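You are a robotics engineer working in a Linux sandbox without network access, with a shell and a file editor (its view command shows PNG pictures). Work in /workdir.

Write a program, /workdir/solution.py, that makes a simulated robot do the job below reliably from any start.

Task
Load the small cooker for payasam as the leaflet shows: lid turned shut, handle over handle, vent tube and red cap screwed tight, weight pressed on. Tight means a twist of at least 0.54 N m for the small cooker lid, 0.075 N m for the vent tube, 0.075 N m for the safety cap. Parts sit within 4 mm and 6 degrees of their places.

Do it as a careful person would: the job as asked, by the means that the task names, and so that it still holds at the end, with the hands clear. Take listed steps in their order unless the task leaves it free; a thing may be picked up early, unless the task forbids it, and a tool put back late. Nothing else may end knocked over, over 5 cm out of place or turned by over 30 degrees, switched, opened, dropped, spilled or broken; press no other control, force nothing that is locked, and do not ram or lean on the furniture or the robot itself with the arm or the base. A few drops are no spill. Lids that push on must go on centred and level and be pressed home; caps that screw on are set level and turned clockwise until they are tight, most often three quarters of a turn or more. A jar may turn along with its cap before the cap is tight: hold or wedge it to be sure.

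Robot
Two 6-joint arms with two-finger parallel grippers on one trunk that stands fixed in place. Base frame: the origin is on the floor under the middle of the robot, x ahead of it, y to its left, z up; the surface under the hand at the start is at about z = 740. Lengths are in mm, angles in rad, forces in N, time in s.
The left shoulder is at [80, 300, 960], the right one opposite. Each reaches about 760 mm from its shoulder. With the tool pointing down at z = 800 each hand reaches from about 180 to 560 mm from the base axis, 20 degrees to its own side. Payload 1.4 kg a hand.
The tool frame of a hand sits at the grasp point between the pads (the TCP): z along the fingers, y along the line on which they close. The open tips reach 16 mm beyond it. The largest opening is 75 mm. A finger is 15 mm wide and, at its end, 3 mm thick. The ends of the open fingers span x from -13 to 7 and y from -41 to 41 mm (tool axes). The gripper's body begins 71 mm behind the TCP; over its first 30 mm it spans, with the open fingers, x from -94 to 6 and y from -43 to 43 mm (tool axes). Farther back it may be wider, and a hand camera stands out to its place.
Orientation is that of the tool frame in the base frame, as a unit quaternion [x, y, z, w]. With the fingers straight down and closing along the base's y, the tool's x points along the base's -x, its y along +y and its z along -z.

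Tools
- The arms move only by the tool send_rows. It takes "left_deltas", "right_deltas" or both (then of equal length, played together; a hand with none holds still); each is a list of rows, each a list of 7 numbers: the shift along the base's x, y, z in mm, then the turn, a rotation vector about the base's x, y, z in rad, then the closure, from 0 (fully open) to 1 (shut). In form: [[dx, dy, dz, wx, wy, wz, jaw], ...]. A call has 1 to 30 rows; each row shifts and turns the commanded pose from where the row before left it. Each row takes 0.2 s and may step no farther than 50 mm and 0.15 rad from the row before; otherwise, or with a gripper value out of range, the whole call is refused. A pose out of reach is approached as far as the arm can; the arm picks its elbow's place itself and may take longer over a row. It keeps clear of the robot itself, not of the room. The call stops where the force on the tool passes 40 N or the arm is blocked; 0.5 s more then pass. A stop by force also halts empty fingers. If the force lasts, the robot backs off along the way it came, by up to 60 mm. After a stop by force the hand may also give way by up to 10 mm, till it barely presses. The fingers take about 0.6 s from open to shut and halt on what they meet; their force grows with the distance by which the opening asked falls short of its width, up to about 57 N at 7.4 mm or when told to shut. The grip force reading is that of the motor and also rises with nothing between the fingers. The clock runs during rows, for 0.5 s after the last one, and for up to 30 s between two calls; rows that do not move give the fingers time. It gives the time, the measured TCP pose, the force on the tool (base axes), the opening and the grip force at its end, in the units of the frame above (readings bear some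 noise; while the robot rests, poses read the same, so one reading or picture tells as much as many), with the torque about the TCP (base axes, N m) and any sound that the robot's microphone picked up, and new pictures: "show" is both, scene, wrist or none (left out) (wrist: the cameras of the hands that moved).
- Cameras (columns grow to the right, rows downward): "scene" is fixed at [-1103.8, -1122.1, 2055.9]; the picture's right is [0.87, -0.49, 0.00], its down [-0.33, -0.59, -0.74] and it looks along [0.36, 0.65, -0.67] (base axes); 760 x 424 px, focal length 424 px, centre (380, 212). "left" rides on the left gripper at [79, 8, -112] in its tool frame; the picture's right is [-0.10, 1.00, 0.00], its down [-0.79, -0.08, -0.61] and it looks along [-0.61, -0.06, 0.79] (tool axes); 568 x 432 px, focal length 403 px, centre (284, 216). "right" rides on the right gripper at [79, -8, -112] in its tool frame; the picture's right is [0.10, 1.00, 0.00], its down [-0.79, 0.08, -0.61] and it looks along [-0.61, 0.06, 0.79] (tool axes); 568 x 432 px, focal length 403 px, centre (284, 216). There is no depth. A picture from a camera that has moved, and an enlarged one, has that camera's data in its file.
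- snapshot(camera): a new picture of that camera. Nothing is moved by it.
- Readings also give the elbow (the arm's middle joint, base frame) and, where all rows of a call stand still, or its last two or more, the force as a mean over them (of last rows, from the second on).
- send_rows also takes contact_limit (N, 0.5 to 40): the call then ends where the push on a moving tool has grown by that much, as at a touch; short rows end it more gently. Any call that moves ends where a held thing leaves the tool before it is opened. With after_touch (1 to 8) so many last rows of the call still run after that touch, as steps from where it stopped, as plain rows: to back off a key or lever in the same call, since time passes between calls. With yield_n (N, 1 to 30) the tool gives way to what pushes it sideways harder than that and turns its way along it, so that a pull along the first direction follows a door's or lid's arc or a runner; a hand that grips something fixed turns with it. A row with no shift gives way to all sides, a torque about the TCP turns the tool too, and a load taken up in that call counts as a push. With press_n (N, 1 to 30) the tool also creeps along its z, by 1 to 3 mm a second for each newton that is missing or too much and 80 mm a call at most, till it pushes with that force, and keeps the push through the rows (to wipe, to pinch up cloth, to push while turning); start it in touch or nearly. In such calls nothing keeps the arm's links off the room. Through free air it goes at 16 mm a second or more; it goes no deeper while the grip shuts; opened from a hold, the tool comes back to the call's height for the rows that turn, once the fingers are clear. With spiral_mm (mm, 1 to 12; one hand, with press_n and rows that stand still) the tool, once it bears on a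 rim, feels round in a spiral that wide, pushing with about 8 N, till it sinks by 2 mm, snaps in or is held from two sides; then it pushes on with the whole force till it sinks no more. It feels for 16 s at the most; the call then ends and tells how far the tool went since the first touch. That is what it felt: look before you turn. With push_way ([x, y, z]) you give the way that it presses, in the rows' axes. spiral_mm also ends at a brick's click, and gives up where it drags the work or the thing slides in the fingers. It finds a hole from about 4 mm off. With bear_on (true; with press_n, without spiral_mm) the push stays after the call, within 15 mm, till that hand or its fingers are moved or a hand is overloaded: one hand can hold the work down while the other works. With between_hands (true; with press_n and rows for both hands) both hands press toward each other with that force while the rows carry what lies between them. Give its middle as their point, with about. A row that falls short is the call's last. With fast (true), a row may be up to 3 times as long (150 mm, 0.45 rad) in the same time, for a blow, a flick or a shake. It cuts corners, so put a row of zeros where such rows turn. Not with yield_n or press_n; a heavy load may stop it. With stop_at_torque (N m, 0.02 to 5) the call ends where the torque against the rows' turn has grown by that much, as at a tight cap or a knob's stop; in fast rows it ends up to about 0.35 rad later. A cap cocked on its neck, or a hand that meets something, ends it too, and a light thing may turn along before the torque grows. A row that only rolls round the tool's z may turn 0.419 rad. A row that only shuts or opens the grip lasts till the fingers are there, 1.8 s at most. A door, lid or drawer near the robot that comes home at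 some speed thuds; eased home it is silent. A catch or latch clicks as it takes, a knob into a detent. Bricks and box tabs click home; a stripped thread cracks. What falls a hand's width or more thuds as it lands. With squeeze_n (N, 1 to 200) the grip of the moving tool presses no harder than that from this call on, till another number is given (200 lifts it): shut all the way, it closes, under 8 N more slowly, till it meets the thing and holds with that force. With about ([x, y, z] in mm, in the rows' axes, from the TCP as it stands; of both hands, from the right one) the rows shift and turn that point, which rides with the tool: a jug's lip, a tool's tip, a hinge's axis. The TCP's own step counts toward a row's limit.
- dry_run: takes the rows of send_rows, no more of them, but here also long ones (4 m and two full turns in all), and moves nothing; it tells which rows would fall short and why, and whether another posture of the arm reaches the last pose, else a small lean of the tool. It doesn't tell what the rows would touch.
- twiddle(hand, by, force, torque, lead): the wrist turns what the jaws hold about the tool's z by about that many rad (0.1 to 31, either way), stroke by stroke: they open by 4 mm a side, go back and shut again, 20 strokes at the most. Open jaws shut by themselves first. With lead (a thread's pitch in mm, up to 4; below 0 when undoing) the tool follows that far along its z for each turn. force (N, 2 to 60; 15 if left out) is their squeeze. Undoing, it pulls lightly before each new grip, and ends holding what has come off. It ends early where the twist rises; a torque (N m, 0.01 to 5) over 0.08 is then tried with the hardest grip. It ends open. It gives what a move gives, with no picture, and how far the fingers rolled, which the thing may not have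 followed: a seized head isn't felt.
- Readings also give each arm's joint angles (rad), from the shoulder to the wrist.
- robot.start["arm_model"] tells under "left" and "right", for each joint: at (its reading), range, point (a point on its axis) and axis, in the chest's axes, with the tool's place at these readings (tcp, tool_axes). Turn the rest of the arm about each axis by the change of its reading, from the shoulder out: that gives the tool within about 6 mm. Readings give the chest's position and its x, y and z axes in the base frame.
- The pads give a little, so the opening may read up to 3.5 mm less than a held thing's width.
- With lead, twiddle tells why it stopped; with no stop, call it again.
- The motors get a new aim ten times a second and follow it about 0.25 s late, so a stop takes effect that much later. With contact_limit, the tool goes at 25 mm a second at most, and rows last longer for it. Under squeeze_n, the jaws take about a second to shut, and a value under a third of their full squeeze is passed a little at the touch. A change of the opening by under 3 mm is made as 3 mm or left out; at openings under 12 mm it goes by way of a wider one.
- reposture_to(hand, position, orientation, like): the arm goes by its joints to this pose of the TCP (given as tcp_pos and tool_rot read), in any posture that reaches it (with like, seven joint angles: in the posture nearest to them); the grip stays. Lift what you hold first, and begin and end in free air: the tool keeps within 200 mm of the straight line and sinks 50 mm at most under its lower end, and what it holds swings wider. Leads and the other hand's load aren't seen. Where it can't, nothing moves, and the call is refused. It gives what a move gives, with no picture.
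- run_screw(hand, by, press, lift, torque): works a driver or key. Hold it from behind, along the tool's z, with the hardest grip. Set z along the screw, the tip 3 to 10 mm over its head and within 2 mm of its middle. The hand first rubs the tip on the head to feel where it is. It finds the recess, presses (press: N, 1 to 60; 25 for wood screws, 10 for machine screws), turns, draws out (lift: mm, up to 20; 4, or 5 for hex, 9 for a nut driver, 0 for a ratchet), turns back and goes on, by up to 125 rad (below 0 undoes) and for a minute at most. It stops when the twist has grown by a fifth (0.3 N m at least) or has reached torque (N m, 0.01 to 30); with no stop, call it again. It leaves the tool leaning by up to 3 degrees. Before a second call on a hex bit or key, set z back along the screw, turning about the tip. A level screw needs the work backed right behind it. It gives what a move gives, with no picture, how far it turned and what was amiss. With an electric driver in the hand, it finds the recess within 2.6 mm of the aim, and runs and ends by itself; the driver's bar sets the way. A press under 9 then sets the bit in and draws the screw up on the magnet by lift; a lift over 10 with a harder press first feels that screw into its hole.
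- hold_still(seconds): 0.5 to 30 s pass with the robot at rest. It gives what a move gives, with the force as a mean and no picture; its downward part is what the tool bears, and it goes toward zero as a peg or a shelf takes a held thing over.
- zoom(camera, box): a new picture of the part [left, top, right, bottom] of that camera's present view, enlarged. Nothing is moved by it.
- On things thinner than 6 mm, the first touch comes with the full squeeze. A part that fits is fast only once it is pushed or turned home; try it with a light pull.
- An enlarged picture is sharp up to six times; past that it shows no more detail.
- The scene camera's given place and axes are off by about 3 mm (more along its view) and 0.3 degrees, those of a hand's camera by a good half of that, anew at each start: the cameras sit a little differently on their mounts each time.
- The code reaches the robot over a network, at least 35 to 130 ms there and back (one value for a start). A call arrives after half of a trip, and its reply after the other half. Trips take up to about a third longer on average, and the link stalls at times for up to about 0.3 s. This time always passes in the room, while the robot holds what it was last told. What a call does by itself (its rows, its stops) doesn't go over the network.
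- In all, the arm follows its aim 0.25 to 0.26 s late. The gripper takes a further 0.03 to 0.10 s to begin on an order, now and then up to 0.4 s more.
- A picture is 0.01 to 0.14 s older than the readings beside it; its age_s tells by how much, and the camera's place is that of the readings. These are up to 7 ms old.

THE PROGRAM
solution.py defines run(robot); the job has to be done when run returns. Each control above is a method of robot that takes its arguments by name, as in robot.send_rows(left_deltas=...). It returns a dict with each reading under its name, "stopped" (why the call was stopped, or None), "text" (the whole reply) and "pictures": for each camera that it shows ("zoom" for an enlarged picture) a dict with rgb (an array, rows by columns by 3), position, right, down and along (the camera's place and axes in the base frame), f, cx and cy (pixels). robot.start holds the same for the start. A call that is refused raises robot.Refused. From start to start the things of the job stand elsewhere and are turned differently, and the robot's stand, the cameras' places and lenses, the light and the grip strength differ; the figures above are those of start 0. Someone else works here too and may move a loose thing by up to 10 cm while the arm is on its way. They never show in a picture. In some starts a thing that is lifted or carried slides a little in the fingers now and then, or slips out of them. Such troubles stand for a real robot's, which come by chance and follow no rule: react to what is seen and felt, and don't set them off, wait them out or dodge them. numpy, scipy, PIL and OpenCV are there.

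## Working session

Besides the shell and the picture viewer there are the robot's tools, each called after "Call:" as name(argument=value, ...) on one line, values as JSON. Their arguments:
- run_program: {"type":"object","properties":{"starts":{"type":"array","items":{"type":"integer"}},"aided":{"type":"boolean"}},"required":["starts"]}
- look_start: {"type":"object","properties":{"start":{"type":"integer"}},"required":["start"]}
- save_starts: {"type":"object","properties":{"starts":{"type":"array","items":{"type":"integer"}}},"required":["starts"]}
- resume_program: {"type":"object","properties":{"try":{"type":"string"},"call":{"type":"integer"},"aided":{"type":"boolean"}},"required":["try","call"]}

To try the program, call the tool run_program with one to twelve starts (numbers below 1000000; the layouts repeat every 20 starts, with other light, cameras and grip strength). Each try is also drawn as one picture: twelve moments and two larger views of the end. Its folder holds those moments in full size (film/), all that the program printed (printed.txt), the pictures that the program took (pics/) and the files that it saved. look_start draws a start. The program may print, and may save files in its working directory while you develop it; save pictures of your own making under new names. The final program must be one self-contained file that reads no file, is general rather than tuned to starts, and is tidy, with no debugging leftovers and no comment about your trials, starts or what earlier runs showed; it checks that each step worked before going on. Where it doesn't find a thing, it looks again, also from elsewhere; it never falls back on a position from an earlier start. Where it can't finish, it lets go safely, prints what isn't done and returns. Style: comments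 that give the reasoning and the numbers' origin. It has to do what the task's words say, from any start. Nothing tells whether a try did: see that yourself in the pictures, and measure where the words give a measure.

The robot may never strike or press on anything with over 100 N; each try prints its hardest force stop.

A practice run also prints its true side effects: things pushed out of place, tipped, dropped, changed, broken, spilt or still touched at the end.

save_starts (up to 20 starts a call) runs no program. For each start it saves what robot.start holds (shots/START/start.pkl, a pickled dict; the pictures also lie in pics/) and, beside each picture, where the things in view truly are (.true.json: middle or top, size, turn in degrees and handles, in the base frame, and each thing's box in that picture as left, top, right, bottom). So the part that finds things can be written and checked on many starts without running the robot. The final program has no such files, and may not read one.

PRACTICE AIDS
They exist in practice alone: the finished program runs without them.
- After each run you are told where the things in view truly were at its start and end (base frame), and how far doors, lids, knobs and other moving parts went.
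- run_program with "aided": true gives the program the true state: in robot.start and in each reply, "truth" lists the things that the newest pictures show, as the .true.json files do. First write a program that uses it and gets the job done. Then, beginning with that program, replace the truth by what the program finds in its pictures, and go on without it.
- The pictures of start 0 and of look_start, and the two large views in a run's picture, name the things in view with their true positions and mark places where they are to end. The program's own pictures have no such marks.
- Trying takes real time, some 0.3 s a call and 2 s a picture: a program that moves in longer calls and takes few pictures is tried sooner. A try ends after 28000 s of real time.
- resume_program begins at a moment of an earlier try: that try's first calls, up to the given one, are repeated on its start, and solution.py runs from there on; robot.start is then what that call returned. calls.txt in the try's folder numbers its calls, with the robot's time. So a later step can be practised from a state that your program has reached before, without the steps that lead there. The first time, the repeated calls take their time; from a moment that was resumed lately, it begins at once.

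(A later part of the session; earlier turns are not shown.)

```bash
cd /workdir; cat src/80_steps.py src/90_run.py
```

```text
# ---------------------------------------------------------------- the job

class Layer:
    """How a round part goes into or onto the cooker.

    seat is the height of its underside there, over the cooker's, and within how far off its axis it may
    be left. push is where the fingertips slide it: how far ahead of its axis, and how high.
    The gripper's body fits into the pot only if the hand leans inward, and the part with it, by lean
    degrees. wall is where it is pinched: radius, top, depth and thickness. From there its far side
    droops by up to droop mm. Let go, it drifts toward that side by drift mm times its slope.
    """

    def __init__(self, seat, within, push, lean=0, wall=None, droop=0, drift=0):
        self.seat, self.within, self.push, self.lean, self.wall, self.drift = seat, within, push, lean, wall, drift
        self.rise = max(30, COOKER_RIM + 15 + droop - seat)

    def grasps(self, tilts):
        if self.wall:
            return pinches(*self.wall, tilts)
        return [Grasp(tilted(tilt, (0, 0, 20), 7), 19.0, cost=tilt / 200) for tilt in tilts]  # by the knob


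PAN_WALL = (53.3, 36, 10.5, 3)
LAYERS = {"grid": Layer(4, 2.2, (0, 11), 13, (58.5, 18, 7.5, 3), 15, 5),
          "dal pan": Layer(16, 2.0, (51.2, 30), 9, PAN_WALL, 5, 9),
          "jaggery pan": Layer(47, 2.7, (51.2, 30), 3, PAN_WALL, 5),
          "pan cover": Layer(76.5, 2.9, (-10, 17)),
          "gasket": Layer(GASKET_SEAT, 2.7, (70, 2), 0, (77.5, 10.5, 5.5, 13), 20)}
LID_SEAT = 112.0
CAUGHT = 20 * DEG       # the lid turns that far before its stud slips in the fingers
SPANNED = 18 * DEG      # handles that far apart fit between the open fingers with 4 mm to spare on each side
HANDLE_WAY = 140 * DEG  # the cooker's handle points between the arms, where the left one can bring the lid


class Post:
    """What a small part goes onto: its place x along the lid, and the heights over the boss there of its tip
    and of the part's seat. beneath are the edges (radius, height) that still show under the part.
    waist is where the part is held when it lies.
    """

    def __init__(self, x, tip, seat, beneath, waist):
        self.x, self.tip, self.seat, self.beneath, self.waist = x, tip, seat, beneath, waist


POSTS = {"vent tube": Post(0, 9, 0, [(10.4, 0), (10.4, -2)], 9), "red cap": Post(OUTER_STUD, 9, 0, [(10.4, 0)], 8),
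         "weight": Post(0, 32, 18, [(10, 13), (10, 0), (10.4, -2)], 14)}


def stroke(way):
    """The angle of a stroke along poses 5 degrees apart; the wrist rolls by little more than 200 degrees."""
    return np.clip(5 * len(way) - 5, 5, 200) * DEG


def strain(places):
    """How far the arms have to stretch to a cooker at the places. The right one needs more in hand, for the screws."""
    return np.maximum(norm((places - SHOULDER["left"])[..., :2]) - 100, norm((places - SHOULDER["right"])[..., :2]))


class Job:
    """The steps of the job. Each can be begun again after trouble, and returns only when it sees its work done."""

    def __init__(self, robot):
        self.rig = Rig(robot)
        self.table = Table(self.rig)
        self.handler = Handler(self.table)
        self.cooker, *self.layers, self.lid, self.vent, self.cap, self.weight = self.table.parts

    # ------------------------------------------------------------ the cooker's place

    def station(self):
        """The best place that the cooker can slide to between the trays."""
        table, cooker = self.table, self.cooker
        places = cooker.place + np.stack(grid_of(np.arange(-250, 101, 5.0), np.arange(-150, 151, 5.0), 0), 1)
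        way = cooker.place + (places - cooker.place) * np.linspace(0.2, 1, 5)[:, None, None]
        others = table.things(cooker, *table.loaded, *table.furniture)
        room = np.min([table.off_trays(way)] + [distance(thing.solids, thing.T, way + UP * 10) - 10 for thing in others], (0, 1))
        # The pot's radius is 78 mm. It stays wholly on the table, its handle clear of the robot.
        free = (room > min(88, table.off_trays(cooker.place))) & (inside(table.top, places) > 80) & (places[:, 0] > 335)
        places = np.vstack([places[free], cooker.place])
        return places[(strain(places) + 0.15 * norm(places - cooker.place)).argmin()]

    def draw_near(self):
        """Slides the cooker by its handle to where both arms can work on it, and gives a view of it there."""
        table, handler, cooker = self.table, self.handler, self.cooker
        for _ in range(4):
            view = table.locate(cooker)
            goal = pose(Rz(HANDLE_WAY), self.station())
            turned_well = self.lid in table.loaded or abs(wrap(cooker.yaw - HANDLE_WAY)) < 15 * DEG
            if turned_well and strain(cooker.place) < max(410, strain(goal[:3, 3]) + 30) and cooker.place[0] > 310:
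                return view
            way = line(pose(Rz(cooker.yaw), cooker.place), goal, 8.0, 0.04)
            others = table.things(cooker, *table.loaded)

            def ends(hand, grasp):
                """As far along the way as this hand and grasp get."""
                count = int(np.cumprod(merit(hand, (way @ grasp.G)[:, None], others, 5, opening=grasp.opening) > -np.inf).sum())
                return way[max(count, 1) - 1][None], 3 * (1 - count / len(way)) if count else np.inf

            plan = handler.plan(cooker, handle_grasps((115, 140, 165), 102 if self.lid in table.loaded else 92), ends, riders=table.loaded)
            if plan is None:
                raise Trouble("no hand can take the cooker's handle")
            end = plan.place @ inv(plan.grasp.G)
            handler.reach_for(plan)
            start = pose(Rz(cooker.yaw), cooker.place)
            stopped = plan.hand.follow(line(start, end, 8.0, 0.04) @ inv(start) @ plan.hand.tool)
            table.put(cooker, plan.hand.tool @ inv(plan.pick) @ start)
            table.put(cooker, pose(Rz(cooker.yaw), [*cooker.place[:2], TABLE]))
            plan.hand.open_to(plan.grasp.opening)
            handler.rise(plan.hand)
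            if stopped:
                raise Trouble("the cooker would not slide")
        raise Trouble("the cooker does not come to a good place")

    # ------------------------------------------------------------ grid, pans, cover and gasket

    def aim(self, part):
        """Where a layer's underside belongs. It nests in the layer below, so it goes halfway to that one's axis."""
        aim = self.cooker.place + UP * LAYERS[part.name].seat
        index = self.layers.index(part)
        return aim + (0.5 * (self.layers[index - 1].place - aim) * [1, 1, 0] if 0 < index < 4 else 0)

    def put_in(self, part):
        """Takes a layer from the table to its seat."""
        handler, layer = self.handler, LAYERS[part.name]

        def seats(hand, grasp):
            side = np.sign(grasp.G[1, 3])
            return pose(p=self.aim(part)) @ SPIN @ turned(at(), [side * layer.lean * DEG, 0, 0], np.array([0, -side * 50.0, 0])), 0.0

        plan = handler.plan(part, layer.grasps((0, 10, 15, 20, 25, 30)), seats, layer.rise, need=-1)
        if plan is None:
            return handler.bring_closer(part, layer.grasps((0, 15, 30, 38, 45)))
        hand = plan.hand
        handler.fetch(plan)
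        handler.peek(hand, raised(plan.place, layer.rise))
        # The part droops from the pinch. It is let go as its low edge touches, and then falls flat.
        hanging = plan.place @ inv(plan.G)
        slope = hanging[:3, 2] * [1, 1, 0]
        lands = hanging[:3, 3] + layer.drift * slope - UP * (part.radius - 6) * norm(slope)
        goal = shifted(plan.place, self.aim(part) - lands)
        handler.carry(hand, raised(goal, layer.rise))
        hand.settle(raised(goal, layer.rise), 1.0, 2)
        handler.set_down(goal)
        part.T = pose(p=self.aim(part))
        handler.rise(hand, layer.rise + 10)

    def inspect(self, part, view):
        """Notes a layer's pose in a view into the cooker, and tells whether it is there at all."""
        guess = pose(p=self.cooker.place + UP * LAYERS[part.name].seat)
        top = UP * part.circles[0][1]
        near, far = (fit_part(part, view, guess, shifts, turns, apply(guess, top), hidden_by([self.cooker]))
                     for shifts, turns in (((4, 4, 2), (2, 2, 0)), ((14, 14, 6), (6, 6, 0))))
        # Glare can widen a pan's rim till only one of its edges fits. The food's colour vouches for it then.
        for found, least in (near, FOUND), (far, 0.5), (near, 0.27 if part.face in ("yellow", "brown") else FOUND):
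            if borne_out(found, least) and looks_like(part, view, apply(found.T, top)):
                part.T = found.T
                return True
        return False

    def sits_right(self, part, grace):
        """Whether a layer is on its seat. One that rides on the rim below is 5 mm higher there, and over 2.3 mm aside."""
        layer, index = LAYERS[part.name], self.layers.index(part)
        off = part.place - self.cooker.place - UP * layer.seat
        nested = not 0 < index < 4 or norm((part.place - self.layers[index - 1].place)[:2]) < 2.5 + grace
        level = angle_between(part.T[:3, 2], UP) < 2.5 * DEG
        return nested and level and off[2] < 4.5 + grace and norm(off[:2]) < min(3.4, layer.within + grace)

    def nudge(self, part, way, lag):
        """Slides a layer along way with the shut fingers. The soft arm has to aim farther by lag.

        They push at its rim from the inside. They don't get to the grid's rim, so they press on its plate and drag it.
        """
        table, handler, layer = self.table, self.handler, LAYERS[part.name]
        (radius, height), dragged = layer.push, part.face == "holed"
        poses, costs = fingertips(unit(way))
        poses = shifted(poses, self.aim(part) + radius * unit(way) + UP * height)
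        options = [(*best_descent(hand, shifted(poses, poses[:, :3, 0] * [off, off, 0]), layer.rise, table.things(part), 0, -1,
                                  costs=costs + off / 100), hand) for hand in self.rig.hands for off in (0, 15, 30)[:1 + 2 * dragged]]
        end, good, hand = max(options, key=lambda option: option[1])
        if good == -np.inf:
            raise Trouble(f"the {part.name} sits off its place and no hand can get at it")
        run_up = 0 if dragged else 8 * unit(way)
        start, was = shifted(end, -way - run_up), self.cooker.place
        table.park(self.rig.other(hand))
        hand.open_to(0)
        if dragged:  # down there the camera does not see the grid, and the gripper has little room
            handler.peek(hand, raised(start, layer.rise))
            start = shifted(start, self.cooker.place - was)
        table.go(hand, raised(start, layer.rise))
        hand.settle(raised(start, layer.rise), 1.0, 2)
        if not dragged:
            hand.move(raised(start, 22), 10, contact_limit=18)
            found = fit_part(part, hand.look(), part.T, (3, 3, 2), (0, 0, 0), part.middle, hidden_by([self.cooker]))
            if not borne_out(found, 0.27):
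                raise Trouble(f"the {part.name} is not where it was")
            start = shifted(start, (found.place - part.place) * [1, 1, 0])
        if lower(hand, start) > 6:
            raise Trouble(f"the fingers don't get down to the {part.name}")
        hand.slide(run_up + way + lag * unit(way), **(dict(press_n=3, push_way=[0, 0, -1]) if dragged else {}))
        handler.rise(hand, layer.rise + 10)

    def load(self, part):
        """Gets a layer into its place. The longer that takes, the nearer to the task's 4 mm it is let be."""
        lag, way = 4.0 if part.face == "holed" else 1.5, np.zeros(3)
        self.table.unload(part)
        for count in range(9):
            if not self.inspect(part, self.draw_near()):
                self.table.locate(part)
                self.put_in(part)
            elif self.sits_right(part, 0.3 * max(count - 1, 0)):
                part.T = pose(p=[*part.place[:2], TABLE + LAYERS[part.name].seat])
                return self.table.loaded.append(part)
            else:
                way, before = (self.aim(part) - part.place) * [1, 1, 0], way
                lag = np.clip(lag + way @ unit(before), 0, 10)  # by as much as the last nudge fell short
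                self.nudge(part, way, lag)
        raise Trouble(f"the {part.name} does not come to sit right")

    # ------------------------------------------------------------ the lid

    def lid_seat(self, turn):
        return pose(Rz(self.cooker.yaw + turn), self.cooker.place + UP * LID_SEAT)

    def see_lid(self):
        """Finds the lid, and notes how it is turned if it lies on the cooker. Tells whether it is seated there."""
        table, cooker, lid = self.table, self.cooker, self.lid

        def on_cooker(view):
            found = fit_turned(lid.shape, view, lid.T, (5, 5, 4), (3, 3, 3), lid.middle)
            return borne_out(found, handle=True) and found.place[2] > TABLE + LID_SEAT - 6 and found

        view = lid in table.loaded and table.look_over(lid)
        table.unload(lid)
        found = (view and on_cooker(view)) or on_cooker(table.locate(lid))
        if not found:
            return False
        tilt = angle_between(found.T[:3, 2], UP) / DEG
        seated = tilt < 2.0 and found.place[2] < TABLE + LID_SEAT + 4.5
        # Its skirt centres a seated lid on the cooker. One that rides on the rim has to go toward its high side,
        # the farther the more it leans: 4 degrees go with 3 to 8 mm, 10 with 18.
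        axis = found.place - (0 if seated else max(2.5, 2.2 * tilt - 5) * unit(found.T[:3, 2] * [1, 1, 0]))
        table.put(cooker, pose(Rz(cooker.yaw), [*axis[:2], TABLE]))
        table.loaded.append(lid)
        lid.T = self.lid_seat(bearing(found.T[:3, 0]) - cooker.yaw) if seated else found.T
        return seated

    @property
    def apart(self):
        """How far the lid has yet to turn."""
        return wrap(self.lid.yaw - self.cooker.yaw)

    def see_handles(self, hand):
        """Notes how lid and cooker are turned, as a hand over their handles sees it."""
        view, cooker, lid = hand.look(), self.cooker, self.lid
        if not self.table.measure(lid, view):
            raise Trouble("the cooker is not where it was")
        shape, hidden, on_top = lambda eye: handle_outline(eye, 84, 85, 100), hidden_by([lid]), lid.T

        def score(T):
            points, tangents = seen_edges(shape, view, T, hidden)
            return view.closeness(points, tangents, 0.8).sum() if len(points) else 0

        guess = max(pose(Rz(lid.yaw + np.arange(-42, 12, 0.7) * DEG), cooker.place), key=score)
        found = fit(shape, [view], guess, (0.7, 0.7, 1.5), (0, 0, 0.7), hidden=hidden)
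        if found.support > FOUND and found.count > 12:  # once in line, the cooker's handle does not show
            self.table.put(cooker, pose(Rz(bearing(apply(found.T, [130, 0, 0]) - cooker.place)), cooker.place))
            lid.T = on_top

    def put_lid_on(self):
        """Sets the lid on level with its arrow over the cooker's handle, and turns it as far as the stud lets.
< truncated lines 273-317 >
... shut, unless the cooker turns along.

        Loose fingers can't tilt the lid, as a grip could.
        """
        lid = self.lid
        plan = self.handler.plan(lid, handle_grasps((140, 160), 13), lambda hand, grasp: (self.lid_seat(turn)[None], 0.0))
        hand = self.over_handles(plan, HOVER)
        hand.open_to(plan.grasp.opening)
        if lower(hand, lid.T @ plan.grasp.G) > 4:
            raise Trouble("the fingers don't get round the lid's handle")
        hand.open_to(34)
        hand.follow(line(lid.T, self.lid_seat(turn), turn=0.025) @ plan.grasp.G)
        lid.T = self.lid_seat(turn)
        hand.open_to(FULL_OPENING)
        self.handler.rise(hand)
        self.see_handles(hand)

    def tighten_lid(self):
        """Squeezes the two handles into line, and then the lid against its stop. Gives the fingers' opening there.

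        For the second squeeze the fingers lean by 12 degrees, so that one bears on the lid's handle alone and
        the other on the cooker's. 8 N at 112 mm from the axis is a twist of 0.9 N m, well over what is asked.
        """
        table, cooker, lid, hinge = self.table, self.cooker, self.lid, UP * 107
        grasps = [Grasp(pose(Rz(turn), hinge + [x, 0, 0]) @ tilted(tilt, (0, 0, 0), 20), 30, 45, cost=(x + abs(tilt) / 3) / 30)
                  for x, turn, tilt in zip(*grid_of((112, 118, 125, 135), (0, np.pi), (-30, -15, 0, 15, 30, 40)))]
        leaning = turned(at(), [12 * DEG, 0, 0], hinge)
        both = Part("handles", cooker.solids, cooker.shape, cooker.circles)
        both.T = pose(Rz(cooker.yaw + self.apart / 2), cooker.place)
        plan = self.handler.plan(both, grasps, lambda hand, grasp: ((both.T @ leaning)[None], 0.0), 60, riders=[cooker, *table.loaded])
        hand = self.over_handles(plan, 65)
        if self.apart > SPANNED + 2 * DEG:
            return np.inf
        between = pose(Rz(cooker.yaw + self.apart / 2), cooker.place)
        if lower(hand, between @ plan.grasp.G) > 5:
            raise Trouble("the fingers don't get round both handles")
        in_line = hand.grip(16)
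        hand.open_to(54)
        hand.move(between @ leaning @ plan.grasp.G, 5)
        hand.settle(between @ leaning @ plan.grasp.G, 1.0, 2)
        at_stop = hand.grip(8)
        hand.open_to(FULL_OPENING)
        hand.move(between @ plan.grasp.G, 5)
        table.put(cooker, between)
        lid.T = self.lid_seat(0)
        self.handler.rise(hand, 65)
        self.see_handles(hand)
        return at_stop if in_line < 34 else np.inf

    def close_lid(self):
        # The handles are 30 mm wide. Slanted across both they measure about 37 mm, or under 34 if the lid slides on.
        least = 34.0
        for count in range(14):
            if not self.see_lid():
                shifted_in_vain = self.lid in self.table.loaded and count % 4 == 3
                self.put_lid_aside() if shifted_in_vain else self.put_lid_on()
            elif self.apart > SPANNED:
                self.swing_lid(ARROW - CAUGHT - 4 * DEG)
            elif (opening := self.tighten_lid()) < least:
                self.swing_lid(ARROW + 3 * DEG)
                if self.apart > SPANNED:  # it had not caught, and is set on anew
                    self.put_lid_on()
                else:                     # it is tight enough to drag the cooker along
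                    least = 0
            elif opening < 41 and abs(self.apart) < 4 * DEG:
                return
        raise Trouble("the lid does not turn shut")

    # ------------------------------------------------------------ vent tube, cap and weight

    def seat(self, part):
        post = POSTS[part.name]
        return apply(self.lid.T, [post.x, 0, BOSS_TOP + post.seat])

    def sweep(self, hand, part, grasp):
        """The longest run of tool poses, 5 degrees apart and clockwise, that hold a part on its post with a grasp."""
        seat = self.seat(part)
        poses = pose(Rz(bearing(seat - SHOULDER[hand.side]) - np.arange(-130, 131, 5) * DEG), seat) @ grasp.G
        good = (hand.margin(raised(poses, 5)) > 0.07) & (clearance(hand, poses, self.table.things(part), 38) > -1.5)
        run = max((k[good[k]] for k in np.split(np.arange(len(good)), np.nonzero(~good)[0])), key=len)
        # It has to begin where the hand can come down from above.
        return poses[run[np.cumsum(hand.margin(raised(poses[run], HOVER)) > 0.04) > 0]]

    def post_shape(self, part):
        """The shape of what a part goes onto, with its origin on the boss."""
        return self.vent.shape if part is self.weight else STUD

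    def on_post(self, part, view):
        """How far over its seat a small part sits on its post, or None if it is not there. Notes its place.

        That height is read off the edges that show beneath the part, which takes a view from aslant.
        """
        post, seat = POSTS[part.name], self.seat(part)
        close = view.hand.zoom(seat + UP * (part.height - post.seat) / 2, 36)
        found = fit(part.shape, [close], pose(p=seat + UP * 2), (2.5, 2.5, 3), (3, 3, 0), grain=0.25)
        bare = fit(self.post_shape(part), [close], pose(p=seat - UP * post.seat), (2.5, 2.5, 2), grain=0.25)
        if not (is_red(close, found) if part.face == "red" else borne_out(found, max(0.3, bare.support))):
            return None
        self.table.put(self.lid, shifted(self.lid.T, (found.place - seat) * [0.7, 0.7, 0]))
        part.T = pose(p=self.seat(part))
        edges = np.concatenate([ring(radius, z - post.seat, 1.0) for radius, z in post.beneath])
        edges = edges[edges[:, 0, :2] @ unit((close.eye - seat)[:2]) > 4]
        seated, _ = best_of(edges, raised(found.T, -np.arange(0, post.tip / 2, 0.25)[:, None]), [close], 0.1)
        return found.place[2] - seated[2, 3]

    def slip_on(self, part):
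        """Takes an upright part and slips it over its post. Gives the plan by which it is still held, or None."""
        table, handler, post = self.table, self.handler, POSTS[part.name]

        def starts(hand, grasp):
            """A screw is set on with the wrist wound back. The tool is tilted only where it would not reach otherwise."""
            poses = self.sweep(hand, part, grasp)
            to_go = np.arange(len(poses), 0, -1) * 5 * DEG
            if len(poses) < 12:
                return at()[None], np.inf
            return poses @ inv(grasp.G), 0.0 if part is self.weight else 0.3 * np.maximum(220 * DEG - to_go, 0)

        plan = handler.plan(part, top_grasps(part), starts, need=-2)
        if plan is None:
            return handler.bring_closer(part, top_grasps(part, (0, 15, 30, 42), spare=10))
        hand, hover = plan.hand, UP * (post.tip - post.seat + 2.5 * part.radius)  # from there the post's tip shows
        yaw = (plan.place @ inv(plan.grasp.G))[:3, :3]
        handler.fetch(plan)
        handler.carry(hand, shifted(plan.place, hover))
        for phase in range(4):
            hand.settle(pose(yaw, self.seat(part) + hover) @ plan.grasp.G, 1.0, 2)
            if not table.measure(self.lid, hand.look()):
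                raise Trouble("the cooker is not where it was")
            close = hand.zoom(self.seat(part) + 0.75 * hover, 32)
            handler.regard(close)
            foot = self.seat(part) - UP * post.seat
            found = fit(self.post_shape(part), [close], pose(p=foot), (2, 2, 0.3), hidden=hidden_by([part]), grain=0.25)
            if borne_out(found, 0.3):  # where glare hides the post, the lid's outline has to do
                foot = found.place
            over = pose(swing(part.T[:3, 2], UP) @ part.T[:3, :3], foot + UP * (post.tip + 2)) @ plan.G
            # The hole leaves 1 mm of play and lets the part sink 5 mm; failing that, it is sought round about.
            for offset in (np.zeros(3), *(1.5 * heading(np.arange(3) * 2.1 + phase))):
                lower(hand, shifted(over, offset))
                hand.settle(shifted(over, offset), 0.6, 3)
                hand.sink(7)
                if hand.tool[2, 3] < over[2, 3] - 4.6:
                    handler.check_grip()
                    return plan
                hand.sink(-10)
        raise Trouble(f"the {part.name} does not find its place")

    def bring(self, part):
        """Gets a small part from wherever it lies onto its post. Gives the plan by which it is still held."""
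        for _ in range(6):
            self.table.locate(part)
            if part.T[2, 2] < 0.9:
                self.handler.stand_up(part, POSTS[part.name].waist)
                continue
            plan = self.slip_on(part)
            if plan:
                return plan
        raise Trouble(f"the {part.name} can't be brought to its place")

    def twist(self, hand, part, angle):
        """Turns the hand clockwise about the part's post, lets go and rolls back."""
        start, count = hand.tool, int(angle / (8 * DEG)) + 1
        way = [turned(start, -UP * angle * k / count, self.seat(part)) for k in range(1, count + 1)]
        hand.follow([*way, way[-1]], stop_at_torque=0.45)
        torque = hand.read("ft_torque")[2]
        hand.open_to(2 * part.radius + 18)
        done = int(norm(gap(start, hand.tool)[1]) / angle * count) if angle < np.pi else count
        hand.follow([*way[:done][::-2], start, start])
        return torque

    def reach_round(self, part):
        """Puts the open fingers round a part that is on its post. Gives the hand and its grasp."""
        table = self.table
        options = [(hand, grasp) for hand in self.rig.hands for grasp in top_grasps(part)]
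        hand, grasp = max(options, key=lambda option: len(self.sweep(option[0], part, option[1])) - 30 * option[1].cost)
        if len(self.sweep(hand, part, grasp)) < 12:
            raise Trouble(f"no hand can reach the {part.name}")
        table.park(self.rig.other(hand))
        hand.open_to(2 * part.radius + 18)
        table.go(hand, raised(self.sweep(hand, part, grasp)[0], HOVER))
        if not table.measure(self.lid, hand.look()) or lower(hand, raised(self.sweep(hand, part, grasp)[0], 3)) > 4:
            raise Trouble(f"the fingers don't get round the {part.name}")
        return hand, grasp

    def start_thread(self, part):
        """Brings a part to its stud and gives it a first stroke, pressing lightly. Gives the hand and its grasp."""
        plan = self.bring(part)
        hand, way = plan.hand, self.sweep(plan.hand, part, plan.grasp)
        self.handler.held = self.table.carried = None
        part.T = pose(p=self.seat(part))
        hand.sink(2)
        self.twist(hand, part, stroke(way[np.abs(way - hand.tool)[:, :3, :3].sum((1, 2)).argmin():]))
        hand.sink(-2)
        return hand, plan.grasp

    def wind(self, part, hand, grasp):
        """Screws a part down till it sinks no more, and ends with a short stroke in a hard grip.

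        A stroke takes it down by 0.7 mm. Held with 8 N, it slips in the fingers once it is on its seat.
        Gives by how much the last stroke's twist passed that of the others, which shows the wrist's own friction.
        """
        before, twists = np.inf, []
        for count in range(16):
            height = self.on_post(part, hand.look())
            if height is None:
                raise Trouble(f"the {part.name} is no longer on its stud")
            down, before = before - 0.4 < height < 1.5, height
            way = raised(self.sweep(hand, part, grasp), min(height, 4))
            hand.settle(way[0], 0.8, 3)
            if abs(hand.grip(200 if down else 8 if count < 8 else 12) - 2 * part.radius) > 4:
                raise Trouble(f"the fingers did not close on the {part.name} as they should")
            if height > 3.5:  # the thread has not caught yet
                hand.sink(2)
            twists.append(self.twist(hand, part, 40 * DEG if down else stroke(way)))
            if down:
                self.table.put(self.lid, turned(self.lid.T, -UP * 12 * DEG, part.place))
                self.handler.rise(hand, 60)
                return twists[-1] - np.mean(twists[:-1])
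        raise Trouble(f"the {part.name} does not screw down")

    def screw_on(self, part):
        """Screws the vent tube or the cap on.

        It is tight when the twist has grown by 0.12 N m, well over what is asked, or has turned the whole cooker along.
        """
        for _ in range(4):
            there = self.on_post(part, self.draw_near()) is not None
            yaw = self.lid.yaw
            twist = self.wind(part, *(self.reach_round(part) if there else self.start_thread(part)))
            if self.on_post(part, self.table.locate(self.lid)) is not None and (twist > 0.12 or wrap(yaw - self.lid.yaw) > 6 * DEG):
                self.table.loaded.append(part)
                return
        raise Trouble(f"the {part.name} does not get tight")

    def press_on(self, part):
        """Presses the weight onto the vent tube. Such a fit takes up to 25 N."""
        for _ in range(3):
            there = self.on_post(part, self.draw_near()) is not None
            hand = self.reach_round(part)[0] if there else self.bring(part).hand
            self.handler.held = self.table.carried = None
            part.T = pose(p=self.seat(part))
            hand.grip()
            hand.send(hand.rest(15), press_n=28, push_way=[0, 0, -1])
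            hand.sink(-4)
            hand.open_to(2 * part.radius + 18)
            height = self.on_post(part, hand.look())
            self.handler.rise(hand, 60)
            if height is not None and height < 1.5:
                self.table.loaded.append(part)
                return
        raise Trouble("the weight does not go home")


# ---------------------------------------------------------------- the run

def attempt(job, step, *arguments):
    """Does a step and tells whether it worked. After trouble it lets go and begins again, with a fresh look."""
    for count in range(8):
        try:
            if count:
                job.handler.let_go()
            if count in (2, 4) and job.table.top is not None:
                job.table.look_round()
            if count < 6:  # the last rounds only let go
                step(*arguments)
            return count < 6
        except (Trouble, job.rig.robot.Refused) as trouble:
            print(f"Trouble: {trouble}.")
            job.table.shun()
    return False


def run(robot):
    job = Job(robot)
    steps = [("find the parts", job.table.survey),
             *((f"put the {part.name} in place", job.load, part) for part in job.layers),
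             ("turn the lid shut", job.close_lid),
             ("screw on the vent tube", job.screw_on, job.vent),
             ("screw on the red cap", job.screw_on, job.cap),
             ("press on the weight", job.press_on, job.weight),
             ("take the hands clear", job.table.park, *job.rig.hands)]
    while steps and attempt(job, *steps[0][1:]):
        steps.pop(0)
    print("Not done: " + "; ".join(step[0] for step in steps) + "." if steps else "Done.")
```

```bash
cd /workdir; sed -n 270,320p src/80_steps.py
```

```text
    def put_lid_on(self):
        """Sets the lid on level with its arrow over the cooker's handle, and turns it as far as the stud lets.

        Its lugs catch only if it is turned before it is let go. In the hand it fills the
        camera's view, so the cooker is measured before the lid is fetched.
        """
        table, handler, lid = self.table, self.handler, self.lid
        if lid not in table.loaded:
            self.load(table.gasket)  # a lid that has failed may have pushed it

        def seat(hand, grasp):
            return self.lid_seat(ARROW)[None], 0.5 * (hand.margin(self.lid_seat(ARROW - CAUGHT) @ grasp.G) < 0.02)

        plan = handler.plan(lid, stud_grasps(), seat, 40)
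        if plan is None:
            return self.put_lid_aside()
        hand = plan.hand
        if lid not in table.loaded:
            table.park(self.rig.other(hand))
            handler.peek(hand, raised(plan.place, 40))
        handler.fetch(plan)
        goal = self.lid_seat(ARROW) @ plan.G
        handler.carry(hand, raised(goal, 30))
        hand.settle(raised(goal, 30), 1.0, 2)
        if lower(hand, raised(goal, -2.5)) > 15:
            raise Trouble("the lid met something on its way down")
        way = np.array([turned(hand.tool, -UP * angle, self.cooker.place) for angle in np.linspace(0, CAUGHT, 9)])
        hand.follow(way[np.minimum.accumulate(hand.margin(way)) > 0], stop_at_torque=0.45)
        handler.check_grip()
        handler.release(self.lid_seat(bearing((hand.tool @ inv(plan.G))[:3, 0]) - self.cooker.yaw))
        table.loaded.append(lid)
        handler.rise(hand)

    def put_lid_aside(self):
        self.handler.bring_closer(self.lid, stud_grasps(), HANDLE_WAY + ARROW)

    def over_handles(self, plan, height):
        if plan is None:
            raise Trouble("no hand can reach the handles")
        self.table.park(self.rig.other(plan.hand))
        plan.hand.open_to(FULL_OPENING)
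        self.table.go(plan.hand, raised(plan.pick, height))
        self.see_handles(plan.hand)
        return plan.hand

    def swing_lid(self, turn):
        """Pushes the lid's handle round till it is that far from shut, unless the cooker turns along.

        Loose fingers can't tilt the lid, as a grip could.
        """
```

```bash
cd /workdir; cat src/60_table.py
```

```text
# ---------------------------------------------------------------- what is on the table

# Tool places (mm), headings and tilts (degrees) from which a hand sees its half of the table.
# They use every wrist joint over a wide range, which the calibration needs.
OUTLOOKS = {"left": [(300, 300, 1000, 0, 0), (240, 460, 1040, -90, 30), (280, 380, 1000, -45, -15), (400, 160, 1000, -75, -15),
                     (260, 170, 1000, 80, 20), (240, 220, 1000, 30, -15), (480, 340, 1000, 30, -15), (240, 420, 1000, -30, -15)],
            "right": [(300, -330, 1000, 0, 0), (260, -300, 1000, 75, 10), (240, -420, 1000, 30, -15), (360, -540, 1000, -75, -15),
                      (280, -340, 1000, -60, -15), (240, -200, 1000, -90, 30), (240, -220, 1000, -30, -15), (480, -260, 1000, -15, -15)]}
PARKED = {"left": pose(DOWN, (270, 400, 1010)), "right": pose(DOWN, (270, -430, 1010))}
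# The rims are given 2 mm more than they measure, for what the trays' places may be off.
TRAY_SOLIDS = [Box((-150, 150), (-210, 210), (0, 4)),
               *(Box((x - 5, x + 5), (-210, 210), (0, 12)) for x in (-147, 147)),
               *(Box((-150, 150), (y - 5, y + 5), (0, 12)) for y in (-207, 207))]


class Table:
    """What the robot knows of the things before it, and how it looks at them and moves among them."""

    def __init__(self, rig):
        self.rig = rig
        self.parts = make_parts()
        self.cooker, self.cover, self.gasket, self.lid = self.parts[0], *self.parts[4:7]
        self.loaded = []       # the parts that are in or on the cooker
        self.carried = None    # the part that is in a hand
        self.trays, self.furniture, self.top, self.leaflet = [], [], None, None
        self.latest, self.shunned = [], []  # the camera's place at the last look, and at looks that were in vain

    def things(self, *without):
        return [thing for thing in (*self.furniture, self.leaflet, *self.parts)
                if thing is not None and thing.T is not None and thing not in without]

    def off_trays(self, places):
        """Signed distance of places from the nearer tray."""
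        return np.min([outside_tray(places, tray) for tray in self.trays], 0)

    def floor(self, places):
        return np.where(self.off_trays(places) < 0, TRAY_FLOOR, TABLE)

    def put(self, part, T):
        """Notes a part's pose. The cooker takes along what is loaded, and so does the lid once it is on."""
        group = [self.cooker, *self.loaded]
        if part.T is not None and part in group and part in (self.cooker, self.lid):
            change = T @ inv(part.T)
            for member in group:
                member.T = change @ member.T
        part.T = T

    def unload(self, part):
        self.loaded = [other for other in self.loaded if other is not part]

    # ------------------------------------------------------------ moving

    def go(self, hand, goal, without=(), load=None, upright=None):
        path = []
        for leg in route(hand, goal, self.things(*without), load, upright):
            path += [*leg, leg[-1]]  # a row at rest keeps the lagging arm from cutting the corner
        why = hand.follow(path)
        if why:
            raise Trouble(f"the {hand.side} hand was stopped on its way ({why})")

    def park(self, *hands):
        for hand in hands:
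            if norm(gap(hand.tool, PARKED[hand.side])[0]) > 30:
                self.go(hand, PARKED[hand.side])

    def viewpoint(self, hand, target, reach, things):
        """The tool pose that shows target from most nearly above and reach away, and how good it is."""
        azimuth, tilt = grid_of(bearing(target - SHOULDER[hand.side]) + np.arange(-105, 106, 15) * DEG, np.arange(-45, 31, 7.5) * DEG)
        R = Rz(azimuth) @ Ry(tilt) @ DOWN
        sight = hand.mount[:3, :3] @ unit([0, -0.23, 1])  # the middle of what the gripper leaves free
        T = pose(R, target - R @ (hand.mount[:3, 3] + reach * sight))
        good = (merit(hand, T[:, None], things, 15, 30, opening=FULL_OPENING)
                - 1.2 * angle_between(R @ sight, -UP) - 0.1 * np.abs(hand.joints_for(T)[:, 5]))
        good -= sum(0.6 * np.exp(-(norm(target - R @ sight * reach - eye) / 50) ** 2) for eye in self.shunned)
        return T[good.argmax()], good.max()

    def look_at(self, target, reach, hands=None):
        """A view of target by the hand that gets the best one, or None if it is out of sight for both."""
        options = [(*self.viewpoint(hand, target, reach + more, self.things()), hand)
                   for more in (0, 50) for hand in hands or self.rig.hands]
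        T, good, hand = max(options[:len(options) // 2], key=lambda option: option[1])
        if good == -np.inf:
            T, good, hand = max(options, key=lambda option: option[1])
        if good == -np.inf:
            return None
        self.park(self.rig.other(hand))
        hand.open_to(FULL_OPENING)
        self.go(hand, T)
        self.latest = [apply(T, hand.mount[:3, 3])]
        return hand.look()

    def shun(self):
        """Has later looks taken from elsewhere than the last one, where the light may be kinder."""
        self.shunned, self.latest = self.shunned + self.latest, []

    # ------------------------------------------------------------ looking

    def overview(self):
        """Views from all outlooks. They lie above everything within reach."""
        self.park(*self.rig.hands)
        views = []
        for hand in self.rig.hands:
            hand.open_to(FULL_OPENING)
            for *place, azimuth, tilt in OUTLOOKS[hand.side]:
                hand.follow(by_joints(hand, hand.tool, pose(Rz(azimuth * DEG) @ Ry(tilt * DEG) @ DOWN, place)))
                views.append(hand.look())
            hand.follow(by_joints(hand, hand.tool, PARKED[hand.side]))
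        return views

    def survey(self):
        """Calibrates both arms and finds what is on the table."""
        views = self.overview()
        trays = []
        for hand in self.rig.hands:
            own = [view for view in views if view.hand is hand]
            hand.mount = camera_mount(hand.side)
            calibrate_mount(hand, own[:4])
            for view in own:
                view.update()
            trays.append(rough_tray(own, hand.side))
        self.trays, miss = calibrate(self.rig, views, trays)
        if miss > 2.0:
            raise Trouble("the trays' outlines don't fit the pictures")
        self.furniture = [Thing("tray", TRAY_SOLIDS, pose(Rz(yaw), (x, y, TABLE))) for x, y, yaw in self.trays]
        for part in self.parts:
            if not part.small:
                self.spot_large(part, views)
        self.top, self.leaflet = table_and_leaflet(views, [part for part in self.parts if part.T is not None], self.trays)
        self.spot_small(views)
        for part in self.parts:
            if part.T is None:
                self.locate(part)

    def spot_large(self, part, views, dropped=False):
        """Seeks a large part all over the views. Tells whether it was found.

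        One that has been dropped may lean on another part, or on the cooker's rim.
        """
        on_cooker = part is self.lid and part in self.loaded
        hidden = hidden_by([] if on_cooker or part is self.cooker or self.cooker.T is None else [self.cooker.body])
        found = find_large(part, views, part.place[2] if on_cooker else TABLE if part is self.cooker else TRAY_FLOOR, False, hidden)
        if found:
            height = part.place[2] if on_cooker else self.floor(found.place)
            self.put(part, pose(Rz(bearing(found.T[:3, 0])), [*found.place[:2], height]))
        elif dropped and part is not self.cooker and not on_cooker:
            found = next(filter(None, (find_large(part, views, TRAY_FLOOR + height, True, hidden) for height in (12, 32, COOKER_RIM))), None)
            part.T = found.T if found else part.T
        return found is not None

    def spot_small(self, views):
        """Takes a close look at each speck in the views until no small part is missing."""
        for red in (False, True):
            for place in specks(red, views, [part for part in self.parts if part.T is not None], self.top, self.leaflet):
                missing = [part for part in self.parts if part.small and part.T is None and (part.face == "red") == red]
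                if missing and all(norm((part.middle - place)[:2]) > 25 for part in self.parts if part.T is not None):
                    self.identify(missing, place)

    def look_round(self):
        """Finds all loose parts anew, since any of them may have been moved."""
        views = self.overview()
        for part in self.parts[1:]:
            if part.small and part not in self.loaded:
                part.T = None
            elif part not in self.loaded:
                self.spot_large(part, views)
        self.spot_small(views)

    def identify(self, candidates, place):
        """Looks closely at a place and notes which of the small parts is there, if any."""
        view = self.look_at(place, 190)
        if view is None:
            return False
        view = view.hand.zoom(place, 42)
        fits = {part: find_small(part, view, place, self.floor(place)) for part in candidates}
        part = max(fits, key=lambda part: fits[part].support if fits[part] else 0)
        if fits[part]:
            part.T = resting(part, fits[part].T, view.eye, self.floor(fits[part].place))
        else:
            self.shun()
        return fits[part] is not None

    def outermost(self, part):
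        """Once the lid is on, the cooker is told by it."""
        return self.lid if part is self.cooker and self.lid in self.loaded else part

    def screens(self, part):
        """The things that may hide some of a large part. The pot may hide its own handle."""
        pot = self.cooker.body if part is self.cooker else self.cooker
        tall = [self.carried, *self.parts[7:]] if part is self.lid else [pot, *(thing for thing in (self.gasket, self.lid) if thing in self.loaded), self.carried]
        return [thing for thing in tall if thing not in (part, None) and thing.T is not None]

    def covered_shape(self, eye):
        """What shows of the cooker and in it when the gasket hides its rim."""
        seats = {part: apply(inv(self.cooker.T), part.place) for part in (self.cover, self.gasket) if part in self.loaded}
        return np.concatenate([lugs_shape(eye), *(part.shape(eye - seat) + [seat, np.zeros(3)] for part, seat in seats.items())])

    def fit_large(self, part, view, shifts, tilt, aslant):
        """The best fit of a large part that may lean by tilt. In a view that is aslant a handle is too vague to go by."""
        hidden, fits = hidden_by(self.screens(part)), []
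        for shape in [part.shape, self.covered_shape] if part is self.cooker and self.cover in self.loaded else [part.shape]:
            if part.handled and not aslant:
                fits.append(fit_turned(shape, view, part.T, shifts, (tilt, tilt, 3), part.middle, hidden))
            else:
                fits.append(fit_part(part, view, part.T, shifts, (tilt, tilt, 0), part.middle, hidden, without_handle(shape)))
        return max(fits, key=lambda found: found.support * found.count)  # a shape that is mostly hidden may fit by chance

    def measure(self, part, view, spread=6.0, aslant=False):
        """Corrects the pose of a part that rests near where it is thought to be. Tells whether it is there."""
        part = self.outermost(part)
        if part.small:
            lying = part.T[2, 2] < 0.9
            view = view.hand.zoom(part.middle, 22 + 1.5 * spread)
            found = fit_part(part, view, part.T, (spread, spread, 2), (2 * lying, 2 * lying, 6 * lying), part.middle)
        else:
            found = self.fit_large(part, view, (spread, spread, 3), 0, aslant)
            if part is not self.cooker and part not in self.loaded:
                # What has been dropped may rest askew on a tray's rim.
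                askew = self.fit_large(part, view, (spread, spread, 5), 5, aslant)
                if borne_out(askew) and (askew.support > found.support + 0.15 or part.T[2, 2] < np.cos(2 * DEG)):
                    part.T = askew.T
                    return True
        if not borne_out(found, 0.22 if part.small else FOUND):  # the hand's shadow dims a small part's edges
            return False
        # The part's height is known from what it rests on, so what the fit finds amiss there is the arm's own error.
        error = apply(found.T @ inv(part.T), part.middle)[2] - part.middle[2]
        if found.support > 0.6:
            view.hand.correct_height(0.7 * error)
            view.update()
        self.put(part, raised(found.T, -error))
        return True

    def look_over(self, part, hands=None):
        """A view that takes in a whole large part, handle and all."""
        return self.look_at(apply(part.T, [35 * part.handled, 0, part.circles[0][1]]), 150 + 1.5 * part.radius, hands)

    def locate(self, part):
        """Finds a part anew: first round the place where it was, then anywhere on the table. Gives a view of a large one."""
        if part.small:
            last, part.T = None if part.T is None else part.middle, None
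            if last is not None and not self.identify([part], last):
                self.spot_small(list(filter(None, [self.look_at(last, 280)])))
            if part.T is None:
                self.spot_small(self.overview())
            if part.T is not None:
                return None
        else:
            part = self.outermost(part)
            for near in (True, True, False, False):
                view = part.T is not None and self.look_over(part)
                if view and self.measure(part, view):
                    return view
                self.shun()
                if not (near and view and self.spot_large(part, [view], True)) and not self.spot_large(part, self.overview(), True):
                    break
        raise Trouble(f"the {part.name} is nowhere to be seen")
```

```bash
cd /workdir; grep -nE "TROUBLE" runs/050_start69/log.txt | cut -c1-160; cat exp/logger.py | head -50
```

```text
75:# 58 TROUBLE the cooker is not where it was
237:# 160 TROUBLE the fingers don't get down to the dal pan
258:# 174 TROUBLE the fingers don't get down to the dal pan
313:# 221 TROUBLE the right hand was stopped on its way (stopped in row 13 (right hand): the force on the tool passed its limit at 44 N (the readings are from a
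572:# 377 TROUBLE no free way for the left hand
581:# 381 TROUBLE no free way for the left hand
582:# 381 TROUBLE no free way for the left hand
591:# 385 TROUBLE no free way for the left hand
592:# 385 TROUBLE no free way for the left hand
600:# 388 TROUBLE no free way for the left hand


import pickle, time as _time
class Logged:
    """dev only: records every call"""
    def __init__(s, robot):
        s._r=robot; s.start=robot.start; s.Refused=robot.Refused; s.log=[]; s.f=open('log.txt','w'); s.truth={}
        s.note_truth(robot.start)
    def note_truth(s,r):
        for t in r.get('truth') or []: s.truth[t['name']]=t
    def __getattr__(s,n):
        def call(**kw):
            r=getattr(s._r,n)(**kw); s.note_truth(r)
            s.log.append((n,kw,r))
            extra=[l for l in r['text'].split('\n') if not l.startswith(('left_','right_','chest','time','left joints','right joints')) and 'its own' not in l]
            h='left' if 'left_deltas' in kw or kw.get('hand')=='left' else 'right'
            if n not in('zoom','snapshot'):
                s.f.write(f"{len(s.log)} t{r.get('time')} {n} {h} {({k:(len(v) if k.endswith('deltas') else v) for k,v in kw.items()})} p{r.get(h+'_tcp_pos')} F{r.get(h+'_contact_force')} M{r.get(h+'_ft_torque')} w{r.get(h+'_gripper_width')} g{r.get(h+'_gripper_force')} {r['stopped'] or ''} {' | '.join(extra)}\n")
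            else: s.f.write(f"{len(s.log)} {n} {kw}\n")
            s.f.flush(); return r
        return call
    def say(s,*a): s.f.write('# '+' '.join(str(x) for x in a)+'\n'); s.f.flush()
    def save(s,extra=None): pickle.dump((s.start,s.log,extra),open('log.pkl','wb'))
np.set_printoptions(suppress=True,precision=2,linewidth=200)
```

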